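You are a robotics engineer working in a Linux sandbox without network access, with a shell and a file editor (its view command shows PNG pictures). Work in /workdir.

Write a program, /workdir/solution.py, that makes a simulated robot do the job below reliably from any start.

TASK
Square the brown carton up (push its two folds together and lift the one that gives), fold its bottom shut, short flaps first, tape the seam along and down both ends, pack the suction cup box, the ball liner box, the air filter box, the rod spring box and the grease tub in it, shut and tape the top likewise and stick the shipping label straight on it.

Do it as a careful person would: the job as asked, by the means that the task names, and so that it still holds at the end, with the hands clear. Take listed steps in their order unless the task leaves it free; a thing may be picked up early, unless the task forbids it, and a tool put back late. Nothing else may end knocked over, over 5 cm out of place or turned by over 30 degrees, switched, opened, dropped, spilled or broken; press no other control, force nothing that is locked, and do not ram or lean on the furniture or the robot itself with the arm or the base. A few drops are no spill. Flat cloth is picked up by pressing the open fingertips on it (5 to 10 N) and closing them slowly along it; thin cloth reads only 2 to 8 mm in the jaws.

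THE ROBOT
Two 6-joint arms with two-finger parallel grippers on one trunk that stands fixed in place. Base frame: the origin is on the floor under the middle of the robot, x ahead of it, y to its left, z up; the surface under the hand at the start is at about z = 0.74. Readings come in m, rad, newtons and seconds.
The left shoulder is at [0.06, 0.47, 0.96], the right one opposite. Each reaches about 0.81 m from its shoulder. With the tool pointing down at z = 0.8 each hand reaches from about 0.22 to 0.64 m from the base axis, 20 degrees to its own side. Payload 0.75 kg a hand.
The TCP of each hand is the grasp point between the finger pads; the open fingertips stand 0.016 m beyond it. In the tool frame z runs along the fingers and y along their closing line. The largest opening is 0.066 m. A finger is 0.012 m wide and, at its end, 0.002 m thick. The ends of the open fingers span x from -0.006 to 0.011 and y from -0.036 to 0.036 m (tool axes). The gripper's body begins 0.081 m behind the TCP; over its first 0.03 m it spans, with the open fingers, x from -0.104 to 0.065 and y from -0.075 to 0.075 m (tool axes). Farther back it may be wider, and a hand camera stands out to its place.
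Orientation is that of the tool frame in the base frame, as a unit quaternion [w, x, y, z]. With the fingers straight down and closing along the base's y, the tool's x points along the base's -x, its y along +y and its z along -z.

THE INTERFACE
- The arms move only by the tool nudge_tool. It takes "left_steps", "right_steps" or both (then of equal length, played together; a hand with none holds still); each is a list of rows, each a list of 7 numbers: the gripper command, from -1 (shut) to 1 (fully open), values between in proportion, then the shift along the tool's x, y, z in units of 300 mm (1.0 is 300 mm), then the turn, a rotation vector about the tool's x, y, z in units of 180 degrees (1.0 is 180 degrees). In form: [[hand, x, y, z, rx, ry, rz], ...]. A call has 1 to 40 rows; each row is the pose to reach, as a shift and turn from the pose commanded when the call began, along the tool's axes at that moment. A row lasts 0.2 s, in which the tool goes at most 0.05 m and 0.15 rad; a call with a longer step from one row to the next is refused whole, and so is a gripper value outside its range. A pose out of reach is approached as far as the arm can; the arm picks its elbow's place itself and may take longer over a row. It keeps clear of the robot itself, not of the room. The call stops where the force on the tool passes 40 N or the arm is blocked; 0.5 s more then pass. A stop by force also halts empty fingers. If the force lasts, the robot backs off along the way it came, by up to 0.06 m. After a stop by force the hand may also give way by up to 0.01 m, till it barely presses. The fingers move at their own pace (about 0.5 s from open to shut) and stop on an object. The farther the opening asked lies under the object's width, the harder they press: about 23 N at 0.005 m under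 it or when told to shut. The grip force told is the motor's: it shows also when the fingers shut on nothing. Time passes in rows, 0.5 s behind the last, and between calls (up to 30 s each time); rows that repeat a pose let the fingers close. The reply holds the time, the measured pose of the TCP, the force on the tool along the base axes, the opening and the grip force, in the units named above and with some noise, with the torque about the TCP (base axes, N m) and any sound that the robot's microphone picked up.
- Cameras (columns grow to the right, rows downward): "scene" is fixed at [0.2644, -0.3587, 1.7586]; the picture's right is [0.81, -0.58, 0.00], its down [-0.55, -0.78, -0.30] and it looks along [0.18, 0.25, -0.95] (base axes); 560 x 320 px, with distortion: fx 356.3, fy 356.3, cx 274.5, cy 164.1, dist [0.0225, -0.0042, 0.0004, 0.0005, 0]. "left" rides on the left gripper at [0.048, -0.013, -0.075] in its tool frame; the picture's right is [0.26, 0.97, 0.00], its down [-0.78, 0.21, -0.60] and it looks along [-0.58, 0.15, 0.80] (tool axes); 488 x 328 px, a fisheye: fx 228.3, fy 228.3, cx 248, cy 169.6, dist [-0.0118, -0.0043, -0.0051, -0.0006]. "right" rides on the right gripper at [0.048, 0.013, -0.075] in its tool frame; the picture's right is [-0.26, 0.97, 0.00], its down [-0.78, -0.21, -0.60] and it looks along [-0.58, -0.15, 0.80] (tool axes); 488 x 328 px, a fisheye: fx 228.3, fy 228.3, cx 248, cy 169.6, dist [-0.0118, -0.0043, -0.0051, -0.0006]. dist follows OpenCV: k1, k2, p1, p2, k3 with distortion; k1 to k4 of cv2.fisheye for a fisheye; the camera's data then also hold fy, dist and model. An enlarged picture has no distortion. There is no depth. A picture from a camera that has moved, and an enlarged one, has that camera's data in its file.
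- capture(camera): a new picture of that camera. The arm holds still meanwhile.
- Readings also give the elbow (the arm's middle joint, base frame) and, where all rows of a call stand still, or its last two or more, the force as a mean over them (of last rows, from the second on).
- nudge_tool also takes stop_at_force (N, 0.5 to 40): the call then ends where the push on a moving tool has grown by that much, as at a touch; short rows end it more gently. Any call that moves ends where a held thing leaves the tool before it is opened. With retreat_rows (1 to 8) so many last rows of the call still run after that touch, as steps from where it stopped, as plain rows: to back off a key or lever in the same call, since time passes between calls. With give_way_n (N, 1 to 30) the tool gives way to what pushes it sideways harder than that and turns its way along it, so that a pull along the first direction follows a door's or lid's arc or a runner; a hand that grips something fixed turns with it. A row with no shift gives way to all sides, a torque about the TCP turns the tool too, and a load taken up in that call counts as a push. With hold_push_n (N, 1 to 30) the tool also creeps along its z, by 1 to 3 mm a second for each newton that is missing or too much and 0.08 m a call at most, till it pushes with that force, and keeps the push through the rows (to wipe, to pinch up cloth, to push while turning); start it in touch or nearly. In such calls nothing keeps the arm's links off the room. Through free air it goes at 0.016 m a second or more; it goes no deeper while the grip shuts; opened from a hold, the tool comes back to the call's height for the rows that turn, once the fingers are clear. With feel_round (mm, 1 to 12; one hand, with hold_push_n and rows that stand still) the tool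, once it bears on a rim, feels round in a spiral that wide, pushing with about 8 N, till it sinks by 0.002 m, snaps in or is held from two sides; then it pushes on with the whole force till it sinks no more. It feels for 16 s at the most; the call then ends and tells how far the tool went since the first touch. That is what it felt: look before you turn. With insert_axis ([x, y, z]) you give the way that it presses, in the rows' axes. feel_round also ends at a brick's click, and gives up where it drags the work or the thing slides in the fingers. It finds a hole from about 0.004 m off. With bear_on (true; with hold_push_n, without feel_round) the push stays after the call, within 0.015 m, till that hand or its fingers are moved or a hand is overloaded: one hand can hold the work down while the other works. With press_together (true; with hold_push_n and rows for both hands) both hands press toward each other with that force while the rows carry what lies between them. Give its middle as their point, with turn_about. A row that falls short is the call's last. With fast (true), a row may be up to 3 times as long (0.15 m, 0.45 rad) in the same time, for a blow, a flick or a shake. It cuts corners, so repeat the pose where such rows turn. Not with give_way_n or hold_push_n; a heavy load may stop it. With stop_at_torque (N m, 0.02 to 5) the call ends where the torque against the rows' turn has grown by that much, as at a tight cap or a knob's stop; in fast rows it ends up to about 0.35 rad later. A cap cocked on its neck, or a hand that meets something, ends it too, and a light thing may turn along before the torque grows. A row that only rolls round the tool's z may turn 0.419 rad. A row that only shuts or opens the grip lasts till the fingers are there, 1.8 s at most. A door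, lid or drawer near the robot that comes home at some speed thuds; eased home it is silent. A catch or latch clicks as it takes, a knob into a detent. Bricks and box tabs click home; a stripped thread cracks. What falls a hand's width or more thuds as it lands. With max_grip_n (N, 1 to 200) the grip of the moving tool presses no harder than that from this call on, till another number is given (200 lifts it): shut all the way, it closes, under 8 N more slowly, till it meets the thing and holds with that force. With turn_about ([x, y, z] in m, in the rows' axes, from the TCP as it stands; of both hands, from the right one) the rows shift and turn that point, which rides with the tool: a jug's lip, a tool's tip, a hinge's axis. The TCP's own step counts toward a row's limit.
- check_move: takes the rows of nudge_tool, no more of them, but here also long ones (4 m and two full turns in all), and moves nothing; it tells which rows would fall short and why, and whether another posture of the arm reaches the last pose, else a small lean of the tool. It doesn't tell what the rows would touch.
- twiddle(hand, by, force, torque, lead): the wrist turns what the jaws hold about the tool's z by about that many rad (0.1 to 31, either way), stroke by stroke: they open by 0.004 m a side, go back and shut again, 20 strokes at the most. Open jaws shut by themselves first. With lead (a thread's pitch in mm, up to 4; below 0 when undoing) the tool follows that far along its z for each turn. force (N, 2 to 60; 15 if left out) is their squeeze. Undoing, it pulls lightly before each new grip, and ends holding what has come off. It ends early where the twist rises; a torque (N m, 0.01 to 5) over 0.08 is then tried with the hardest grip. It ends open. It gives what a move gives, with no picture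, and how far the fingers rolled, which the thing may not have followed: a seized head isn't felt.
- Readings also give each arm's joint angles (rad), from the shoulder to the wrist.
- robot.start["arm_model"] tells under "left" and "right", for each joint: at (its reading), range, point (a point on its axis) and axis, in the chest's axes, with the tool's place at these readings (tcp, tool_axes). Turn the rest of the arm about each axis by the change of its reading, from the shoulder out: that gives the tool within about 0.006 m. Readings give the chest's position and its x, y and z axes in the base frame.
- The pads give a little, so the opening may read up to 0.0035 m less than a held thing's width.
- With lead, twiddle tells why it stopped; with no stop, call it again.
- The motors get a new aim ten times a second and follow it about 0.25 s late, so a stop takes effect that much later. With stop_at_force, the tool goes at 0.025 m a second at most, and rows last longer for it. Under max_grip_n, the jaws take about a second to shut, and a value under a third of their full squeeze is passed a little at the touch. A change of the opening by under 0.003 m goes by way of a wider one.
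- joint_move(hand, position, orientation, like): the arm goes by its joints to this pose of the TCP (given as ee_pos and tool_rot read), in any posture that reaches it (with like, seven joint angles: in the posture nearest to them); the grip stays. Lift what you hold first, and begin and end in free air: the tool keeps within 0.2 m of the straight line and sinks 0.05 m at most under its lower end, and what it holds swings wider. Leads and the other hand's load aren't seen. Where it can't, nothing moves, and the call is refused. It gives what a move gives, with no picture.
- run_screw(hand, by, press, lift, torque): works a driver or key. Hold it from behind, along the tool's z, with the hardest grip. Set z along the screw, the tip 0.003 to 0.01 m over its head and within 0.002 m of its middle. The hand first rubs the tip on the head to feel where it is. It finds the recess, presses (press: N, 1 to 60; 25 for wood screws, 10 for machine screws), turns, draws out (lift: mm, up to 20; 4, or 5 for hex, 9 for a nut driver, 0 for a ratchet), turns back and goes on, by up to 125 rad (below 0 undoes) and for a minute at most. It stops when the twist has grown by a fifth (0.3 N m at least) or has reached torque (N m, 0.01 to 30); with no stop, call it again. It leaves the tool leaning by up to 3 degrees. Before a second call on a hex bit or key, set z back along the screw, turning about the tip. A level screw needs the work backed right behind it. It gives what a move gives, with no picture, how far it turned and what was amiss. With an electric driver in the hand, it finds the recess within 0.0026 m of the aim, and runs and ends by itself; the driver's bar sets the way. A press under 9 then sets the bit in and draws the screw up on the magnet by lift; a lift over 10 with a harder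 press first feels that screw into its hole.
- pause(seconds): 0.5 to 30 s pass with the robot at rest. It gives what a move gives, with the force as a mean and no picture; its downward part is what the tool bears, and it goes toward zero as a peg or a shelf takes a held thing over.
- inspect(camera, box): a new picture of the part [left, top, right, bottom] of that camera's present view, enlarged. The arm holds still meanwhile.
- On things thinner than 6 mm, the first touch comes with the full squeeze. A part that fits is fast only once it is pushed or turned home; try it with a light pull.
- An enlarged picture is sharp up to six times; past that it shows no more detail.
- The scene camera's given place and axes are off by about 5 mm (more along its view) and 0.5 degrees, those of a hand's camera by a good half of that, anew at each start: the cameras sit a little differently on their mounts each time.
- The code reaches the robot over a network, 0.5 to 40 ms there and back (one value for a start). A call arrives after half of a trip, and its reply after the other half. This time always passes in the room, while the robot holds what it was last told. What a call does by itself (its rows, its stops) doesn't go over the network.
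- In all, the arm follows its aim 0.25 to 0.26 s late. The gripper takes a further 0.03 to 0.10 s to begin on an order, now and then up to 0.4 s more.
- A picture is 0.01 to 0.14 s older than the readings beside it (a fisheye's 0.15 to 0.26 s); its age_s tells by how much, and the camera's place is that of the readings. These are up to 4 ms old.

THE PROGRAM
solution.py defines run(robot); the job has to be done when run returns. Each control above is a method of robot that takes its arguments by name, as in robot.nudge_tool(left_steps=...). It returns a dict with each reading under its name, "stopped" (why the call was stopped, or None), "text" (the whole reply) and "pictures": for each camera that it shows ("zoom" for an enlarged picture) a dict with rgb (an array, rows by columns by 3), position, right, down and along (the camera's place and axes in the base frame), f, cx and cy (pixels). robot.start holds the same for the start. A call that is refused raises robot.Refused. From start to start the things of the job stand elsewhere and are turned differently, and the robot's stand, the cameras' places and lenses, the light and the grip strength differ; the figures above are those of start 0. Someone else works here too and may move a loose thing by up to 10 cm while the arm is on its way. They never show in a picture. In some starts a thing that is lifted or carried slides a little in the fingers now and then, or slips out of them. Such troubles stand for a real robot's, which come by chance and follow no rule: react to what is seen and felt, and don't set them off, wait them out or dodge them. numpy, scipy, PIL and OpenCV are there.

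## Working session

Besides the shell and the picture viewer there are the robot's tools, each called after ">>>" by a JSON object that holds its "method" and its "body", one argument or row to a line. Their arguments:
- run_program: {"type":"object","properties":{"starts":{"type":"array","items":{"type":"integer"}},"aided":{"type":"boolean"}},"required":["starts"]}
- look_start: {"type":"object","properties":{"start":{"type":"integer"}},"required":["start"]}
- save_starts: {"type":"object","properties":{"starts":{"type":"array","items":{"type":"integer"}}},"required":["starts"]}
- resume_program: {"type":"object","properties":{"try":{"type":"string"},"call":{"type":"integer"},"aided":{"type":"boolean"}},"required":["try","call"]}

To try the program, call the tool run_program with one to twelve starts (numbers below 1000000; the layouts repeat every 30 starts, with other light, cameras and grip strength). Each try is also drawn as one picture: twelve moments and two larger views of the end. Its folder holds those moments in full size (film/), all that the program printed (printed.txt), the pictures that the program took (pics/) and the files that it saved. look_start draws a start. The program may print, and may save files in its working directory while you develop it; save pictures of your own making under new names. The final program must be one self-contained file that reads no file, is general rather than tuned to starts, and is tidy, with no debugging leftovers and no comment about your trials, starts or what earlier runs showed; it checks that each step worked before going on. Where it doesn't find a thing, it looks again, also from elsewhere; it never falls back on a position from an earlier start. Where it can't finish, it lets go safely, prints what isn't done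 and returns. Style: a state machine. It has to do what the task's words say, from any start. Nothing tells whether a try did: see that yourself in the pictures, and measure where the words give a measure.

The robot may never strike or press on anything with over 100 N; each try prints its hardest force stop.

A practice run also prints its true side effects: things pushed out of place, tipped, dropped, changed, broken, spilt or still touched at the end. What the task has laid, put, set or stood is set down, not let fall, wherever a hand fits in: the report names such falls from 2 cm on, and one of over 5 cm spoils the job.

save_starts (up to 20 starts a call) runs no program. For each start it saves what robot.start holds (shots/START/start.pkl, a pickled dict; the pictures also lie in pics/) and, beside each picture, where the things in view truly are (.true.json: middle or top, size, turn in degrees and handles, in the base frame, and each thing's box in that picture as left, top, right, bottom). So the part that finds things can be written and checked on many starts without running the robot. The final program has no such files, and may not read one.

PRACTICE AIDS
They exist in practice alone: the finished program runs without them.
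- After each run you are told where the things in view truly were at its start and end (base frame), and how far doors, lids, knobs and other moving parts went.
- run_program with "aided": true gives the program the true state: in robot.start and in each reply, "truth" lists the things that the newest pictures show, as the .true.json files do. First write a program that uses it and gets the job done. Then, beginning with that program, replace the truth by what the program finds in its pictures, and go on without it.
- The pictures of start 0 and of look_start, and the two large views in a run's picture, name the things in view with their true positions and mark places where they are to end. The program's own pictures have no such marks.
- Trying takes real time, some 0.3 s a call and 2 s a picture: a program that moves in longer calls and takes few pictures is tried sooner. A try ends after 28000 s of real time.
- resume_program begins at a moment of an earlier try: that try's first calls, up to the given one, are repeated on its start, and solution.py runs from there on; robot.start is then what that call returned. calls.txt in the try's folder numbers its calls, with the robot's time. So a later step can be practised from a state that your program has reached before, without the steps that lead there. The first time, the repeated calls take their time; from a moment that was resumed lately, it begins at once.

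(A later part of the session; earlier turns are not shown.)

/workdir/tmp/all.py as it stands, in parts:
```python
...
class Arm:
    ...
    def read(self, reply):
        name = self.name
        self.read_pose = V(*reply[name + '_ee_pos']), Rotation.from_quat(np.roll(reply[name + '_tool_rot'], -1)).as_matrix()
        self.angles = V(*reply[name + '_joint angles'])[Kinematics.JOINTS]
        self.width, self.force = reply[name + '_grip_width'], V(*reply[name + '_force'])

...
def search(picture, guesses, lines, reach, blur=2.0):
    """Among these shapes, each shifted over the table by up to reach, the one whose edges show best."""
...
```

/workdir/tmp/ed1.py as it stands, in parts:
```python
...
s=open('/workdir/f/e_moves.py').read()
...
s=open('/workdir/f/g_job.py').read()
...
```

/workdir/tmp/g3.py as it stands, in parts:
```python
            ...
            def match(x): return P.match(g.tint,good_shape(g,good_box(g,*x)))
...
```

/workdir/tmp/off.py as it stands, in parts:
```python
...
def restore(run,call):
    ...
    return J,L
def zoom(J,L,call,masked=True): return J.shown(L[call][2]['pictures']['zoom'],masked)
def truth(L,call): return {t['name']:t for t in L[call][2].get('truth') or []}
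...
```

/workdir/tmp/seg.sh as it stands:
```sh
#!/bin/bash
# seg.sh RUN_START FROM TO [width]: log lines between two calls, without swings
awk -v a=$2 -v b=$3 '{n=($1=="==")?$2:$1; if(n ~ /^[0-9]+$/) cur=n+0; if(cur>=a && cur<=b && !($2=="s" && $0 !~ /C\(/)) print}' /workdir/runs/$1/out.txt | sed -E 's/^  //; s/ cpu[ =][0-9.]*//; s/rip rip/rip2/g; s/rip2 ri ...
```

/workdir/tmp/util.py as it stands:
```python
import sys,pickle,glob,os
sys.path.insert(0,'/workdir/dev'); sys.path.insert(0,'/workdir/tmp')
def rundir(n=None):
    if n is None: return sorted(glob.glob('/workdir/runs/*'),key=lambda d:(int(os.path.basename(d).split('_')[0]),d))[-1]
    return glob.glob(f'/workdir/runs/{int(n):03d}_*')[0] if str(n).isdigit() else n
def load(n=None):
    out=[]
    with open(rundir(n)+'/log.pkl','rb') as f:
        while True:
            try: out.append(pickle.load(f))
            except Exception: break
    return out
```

```bash
cd /workdir; cat > tmp/g7.py <<'E'
import re,glob,sys
for d in sorted(glob.glob(f'/workdir/runs/{sys.argv[1]}_start*'),key=lambda s:int(s.split('start')[1])):
    top=False; st=''; T={}; out=[]
    for l in open(d+'/out.txt'):
        if l.startswith('=='):
            st=l.split()[2]; top=top or st=='spread'
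        if re.match(r'^[a-z_]+:',l): out.append('!'); break
        for k,v in re.findall(r' ([lrfb][bt])(-?\d+)',l): T[k]=int(v)
        m=re.search(r'SEE carton .* flaps \[(.*?)\].*? q (\S+)',l)
        if m and st not in ('pack','tape','turn_over','take_label'):
            e=[float(x) for x in m.group(1).split()]
            t=[T.get(k) for k in (('ft','bt') if top else ('bb','fb'))]
            if e[2]<89 and any(b is not None and abs(a-b)>8 for a,b in zip(e[2:],t)): out.append(f"{l.split()[0]}{st[:6]} {e[2]:.0f}/{t[0]} {e[3]:.0f}/{t[1]} q{m.group(2)}")
    print(d[-7:],' | '.join(out))
E
python3 tmp/g7.py 070; tmp/seg.sh 070_start0 141 160 150 | grep -E "SEE|C\("; tmp/seg.sh 070_start8 133 162 150 | grep -E "SEE|C\("
```

```text
_start0 159fold_l 24/0 -2/-1 q0.39 | 167fold_l 23/0 -2/-1 q0.39 | 175fold_l 24/0 -2/-2 q0.43 | !
_start1 !
_start3 !
_start5 !
_start8 !
_start9 154fold_l 13/0 -3/0 q0.60 | 469gather 17/-15 -15/-17 q0.51 | 470fold_s 9/-15 1/-17 q0.51 | 483fold_s 9/-15 1/-17 q0.66 | 484fold_l 9/-15 1/-17 q0.64 | 493fold_l 9/-15 1/-17 q0.66 | 502fold_l 9/-15 1/-17 q0.66 | 511fold_l 9/-15 1/-17 q0.66 | !
start10 284spread -72/-59 -67/-68 q0.55 | 457gather -72/-59 -67/-68 q0.60 | 481fold_l 17/-16 -16/-16 q0.70 | 490fold_l 18/-16 -14/-16 q0.64 | 508fold_l 17/-16 -16/-16 q0.67 | !
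start12 !
start13 !
start17 294spread 10/1 -1/0 q0.51 | 308spread -82/-63 -68/-72 q0.49 | !
145 L (407 -42 887) lag(2 -7 15) F(6 -10 4) w0 | R (430 -183 875) lag(-1 7 4) w0 >> C(399 -118 916)101 lb126 rb135
146 L (405 -44 947) F(6 -8 0) w0 | R (429 -181 947) w0 >> C(397 -117 916)101 lb67 rb71
149 SEE carton (400 -112) yaw 101 skew 1 flaps [69. 82. -2. -1.] ERR (3 5) 0.2 q 0.59
150 SEE carton (400 -112) yaw 101 skew 1 flaps [69. 82. -2. -2.] ERR (3 5) 0.3 q 0.59
154 R (318 -128 967) w2 >> C(416 -118 917)98 lw88
155 R (355 -203 971) w2 >> C(433 -134 923)143 fb-2
156 R (355 -203 971) w39 >> C(438 -132 916)143
159 SEE carton (440 -126) yaw 144 skew 2 flaps [69. 82. 24. -2.] ERR (2 6) 1.1 q 0.39
133 SEE carton (397 -111) yaw 94 skew -1 flaps [69. 84.  0.  1.] ERR (-3 -9) 0.4 q 0.64
134 SEE carton (398 -111) yaw 94 skew -1 flaps [69. 84.  2.  2.] ERR (-2 -9) 0.2 q 0.64
138 R (320 -117 969) w3 >> C(395 -107 916)91
139 R (357 -201 970) w3 >> C(395 -129 917)144
143 SEE carton (398 -130) yaw 143 skew -1 flaps [69. 84.  5. -7.] ERR (3 -1) -1.3 q 0.48
146 R (346 -198 968) w3 >> C(400 -132 918)140 fb-4
147 R (349 -204 968) lag(-3 4 -2) w3 >> C(398 -134 917)144
148 R (351 -207 968) w40 >> C(400 -135 916)144 fb-1
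151 SEE carton (401 -140) yaw 143 skew -1 flaps [69. 84.  3. -6.] ERR (1 -5) -1.2 q 0.44
154 R (349 -207 966) w3 >> C(403 -142 919)140
155 R (352 -207 967) w3 >> C(402 -138 920)144
156 R (354 -206 968) w40 >> C(404 -135 916)144
159 SEE carton (407 -139) yaw 144 skew 0 flaps [69. 84.  3. -7.] ERR (3 -4) 0.5 q 0.44
```

```bash
cd /workdir; grep -h DECLINED runs/0[67]*/out.txt | cut -c1-150 | head -12; grep -c DECLINED runs/070*/out.txt | tr '\n' ' '; cat tmp/sub.py; sed -n 1,40p tmp/room.py | cut -c1-170; grep -n "def leaning" -A8 f/a_geometry.py; grep -n "^def \|^class \|^[A-Z]" f/a_geometry.py | cut -c1-110
```

```text
  DECLINED 0.75 [ 0.124  0.455  1.584  1.128  1.235 -2.134] [-0.232  0.016  2.523 -1.461 -0.897  0.194]
  DECLINED 0.75 [-0.255 -0.508  2.075 -0.609  0.25   0.654] [-0.225 -0.963  2.056  0.88   1.339  0.778]
  DECLINED 0.75 [ 0.037 -0.406  1.918  0.     1.455  0.   ] [ 0.037 -1.156  1.918  0.     1.455  0.   ]
  DECLINED 0.375 [ 0.037 -0.781  1.918  0.     1.455  0.   ] [ 0.037 -1.156  1.918  0.     1.455  0.   ]
  DECLINED 0.75 [ 0.037 -0.406  1.918  0.     1.455 -0.   ] [ 0.037 -1.156  1.918  0.     1.455 -0.   ]
  DECLINED 0.375 [ 0.037 -0.781  1.918  0.     1.455 -0.   ] [ 0.037 -1.156  1.918  0.     1.455 -0.   ]
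  DECLINED 0.75 [ 1.093  0.388  1.712 -0.267  0.516 -1.891] [ 1.062  0.7    1.179  2.061 -0.351 -0.362]
  DECLINED 0.375 [ 1.086  0.466  1.578  0.315  0.299 -1.509] [ 1.062  0.7    1.179  2.061 -0.351 -0.362]
runs/070_start0/out.txt:0 runs/070_start1/out.txt:0 runs/070_start10/out.txt:4 runs/070_start12/out.txt:0 runs/070_start13/out.txt:0 runs/070_start17/out.txt:0 runs/070_start3/out.txt:0 runs/070_start5/out.txt:0 runs/070_start8/out.txt:0 runs/070_start9/out.txt:2 def sub(f,a,b):
    f='/workdir/f/'+[x for x in __import__('os').listdir('/workdir/f') if x.startswith(f)][0]
    s=open(f).read(); assert s.count(a)==1,(f,s.count(a),a); open(f,'w').write(s.replace(a,b))
"""room.py N.. : dry make_room with a plan picture"""
from fake import *
def plot(J,boxes=(),title=''):
    im=np.full((420,560,3),255,np.uint8); f=lambda p:(int((0.35-p[1])*500),int((0.95-p[0])*500))
    def box(b,c,t=1):
        h=cv2.convexHull(np.array([f(p) for p in corners(b)],np.int32)); cv2.polylines(im,[h],True,c,t) if t>0 else cv2.fillConvexPoly(im,h,c)
    for b in J.room[1:]: box(b,(120,120,120))
    for b in boxes: box(b,(255,0,255))
    for b in (J.tube.boxes() if J.tube else [])+(J.carton.boxes() if J.carton else []): box(b,(0,80,160))
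    for b in placed(GUN_BOXES,*J.gun)+placed([FEEDER],*J.label[:2]): box(b,(0,0,0))
    for g,b in J.goods.items(): box(b,dict(teal=(160,160,0),green=(0,160,0),blue=(200,0,0),red=(0,0,220),yellow=(0,200,220))[g.tint],-1)
    cv2.putText(im,title,(5,15),0,0.5,(0,0,0)); return im
def setup(n,cls=Dry):
    L=LAY[n]; room=[Box(*b) for b in (LAY[4] if n in (12,14) else L)['room']]; left={7:0.28}.get(n,L['left'])
    if n==7: room[:4]=[Box(*b) for b in LAY[6]['room'][:4]]
    lib.fit_room=lambda p:(L['near'],left,room)
    F=Fake(n); J=cls(F); J.L=L; J.log=[]; J.cpu={}; F.job=J; J.state='x'; J.survey(); J.extra=[]
    return J
class Quick(Dry):
    def look(s,*a,**k): return s.view
    def go(s,*a): pass
    def shift(s,good,hand,grasp,goal): s.log.append(f'{good.tint}:{hand[0]}{grasp.lean}/{grasp.roll}'); s.goods[good]=goal
    def place_to_open(s,later):
        r=super().place_to_open(later); s.shown_boxes=later+r[1]; return r
if __name__=='__main__':
    ims=[]
    for n in map(int,sys.argv[1:]):
        J=setup(n,Quick); J.shown_boxes=[]; t=time.time(); first=dict(J.goods)
        try: res=J.make_room()
        except Trouble as e: res=str(e)
        print(n,res,J.log,J.flat_goal and (np.round((J.flat_goal.middle-J.tube.middle)[:2]*100).astype(int),round(J.flat_goal.yaw-J.tube.yaw)),round(time.time()-t),flush=
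        im=plot(J,J.shown_boxes,f'{n} {res}'); ims.append(im)
    mont(ims,3,(560,420))
85:def leaning(toward, angle, x):
86-    """Axes of a tool that points down while its body leans toward a level direction."""
87-    return frame(-UP * cosd(angle) - unit(toward) * sind(angle), x)
88-
89-
90-def raised(key, height):
91-    return (key[0] + UP * height, *key[1:])
92-
93-
3:Lengths are in metres and angles in degrees (joint angles in radians), all in the robot's base frame.
4:A pose is (position, axes). A key is a pose, then perhaps a grip opening, then perhaps a force to push with 
16:class Trouble(Exception):
22:def V(*values):
26:AHEAD, LEFT, UP = np.eye(3)
27:FLAT = V(1, 1, 0)
28:TABLE = 0.74
31:def norm(v):
35:def unit(v):
39:def cosd(angle):
43:def sind(angle):
47:def cross(a, b):
51:def rmat(vector):
55:def rvec(R):
59:def rot(axis, angle):
63:def rotz(angle):
67:def heading(angle):
71:def bearing(v):
75:def wrap(angle, period=360):
79:def frame(z, x):
85:def leaning(toward, angle, x):
90:def raised(key, height):
94:Box = namedtuple('Box', 'centre axes half')
95:CORNERS = np.array(list(itertools.product((-1., 1.), repeat=3)))
98:def block(x, y, z, scale=1.0):
104:def placed(boxes, p, R):
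108:def corners(box):
112:def skin(box, step):
120:class Solids:
```

```bash
cd /workdir; cat > tmp/g8.py <<'E'
import re,sys,glob
from off import *
ims=[]
for d in sorted(glob.glob(f'/workdir/runs/{sys.argv[1]}_start*'),key=lambda s:int(s.split('start')[1])):
    run=d.split('/')[-1]; txt=open(d+'/out.txt').read()
    for m in re.finditer(r'== (\d+) tape .*?== (\d+) (\w+)',txt,re.S):
        if m.group(3) not in ('turn_over','take_label'): continue
        snd=[]
        for l in m.group(0).split('\n'):
            w=re.findall(r'\b(rip|snap|thud)\b',l)
            if w: snd.append(f"{int(l.split()[0])-int(m.group(1))}{l.split()[2]}:"+''.join(x[0] for x in w))
        print(run[4:],m.group(1),' '.join(snd))
        k=int(re.search(r'(\d+) SEE carton',txt[m.end():]).group(1)); J,L=restore(run,k)
        im=L[k][2]['pictures']['zoom']['rgb'][...,::-1]; h,w=im.shape[:2]
        im=cv2.resize(im[:,w//2-int(h*.6):w//2+int(h*.6)],(336,280)); cv2.putText(im,run[4:]+' '+m.group(3)[:4],(3,14),0,.5,(0,255,0)); ims.append(im)
n=4; ims+=[ims[0]*0]*(-len(ims)%n)
cv2.imwrite('a.png',np.vstack([np.hstack(ims[i:i+n]) for i in range(0,len(ims),n)]))
E
cd tmp; python3 g8.py 070
```

```text
start1 232 13R:rr 15L:sr 21R:rrrrrrr 23R:r 24R:rr 25R:s
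start9 207 13R:rr 21R:srrrrrrr 23R:r 24R:rr 25R:s
start9 646 13R:r 15R:rrr 22R:srrrr 25R:srsr 26R:s
start10 219 14R:r 15R:rr 22R:rrrrrrrr 24R:r 25R:rr 26R:s
start17 246 9R:r 11R:rr 13L:sr 19R:rrrrrrrr 21R:r 22R:rr 23R:s
```

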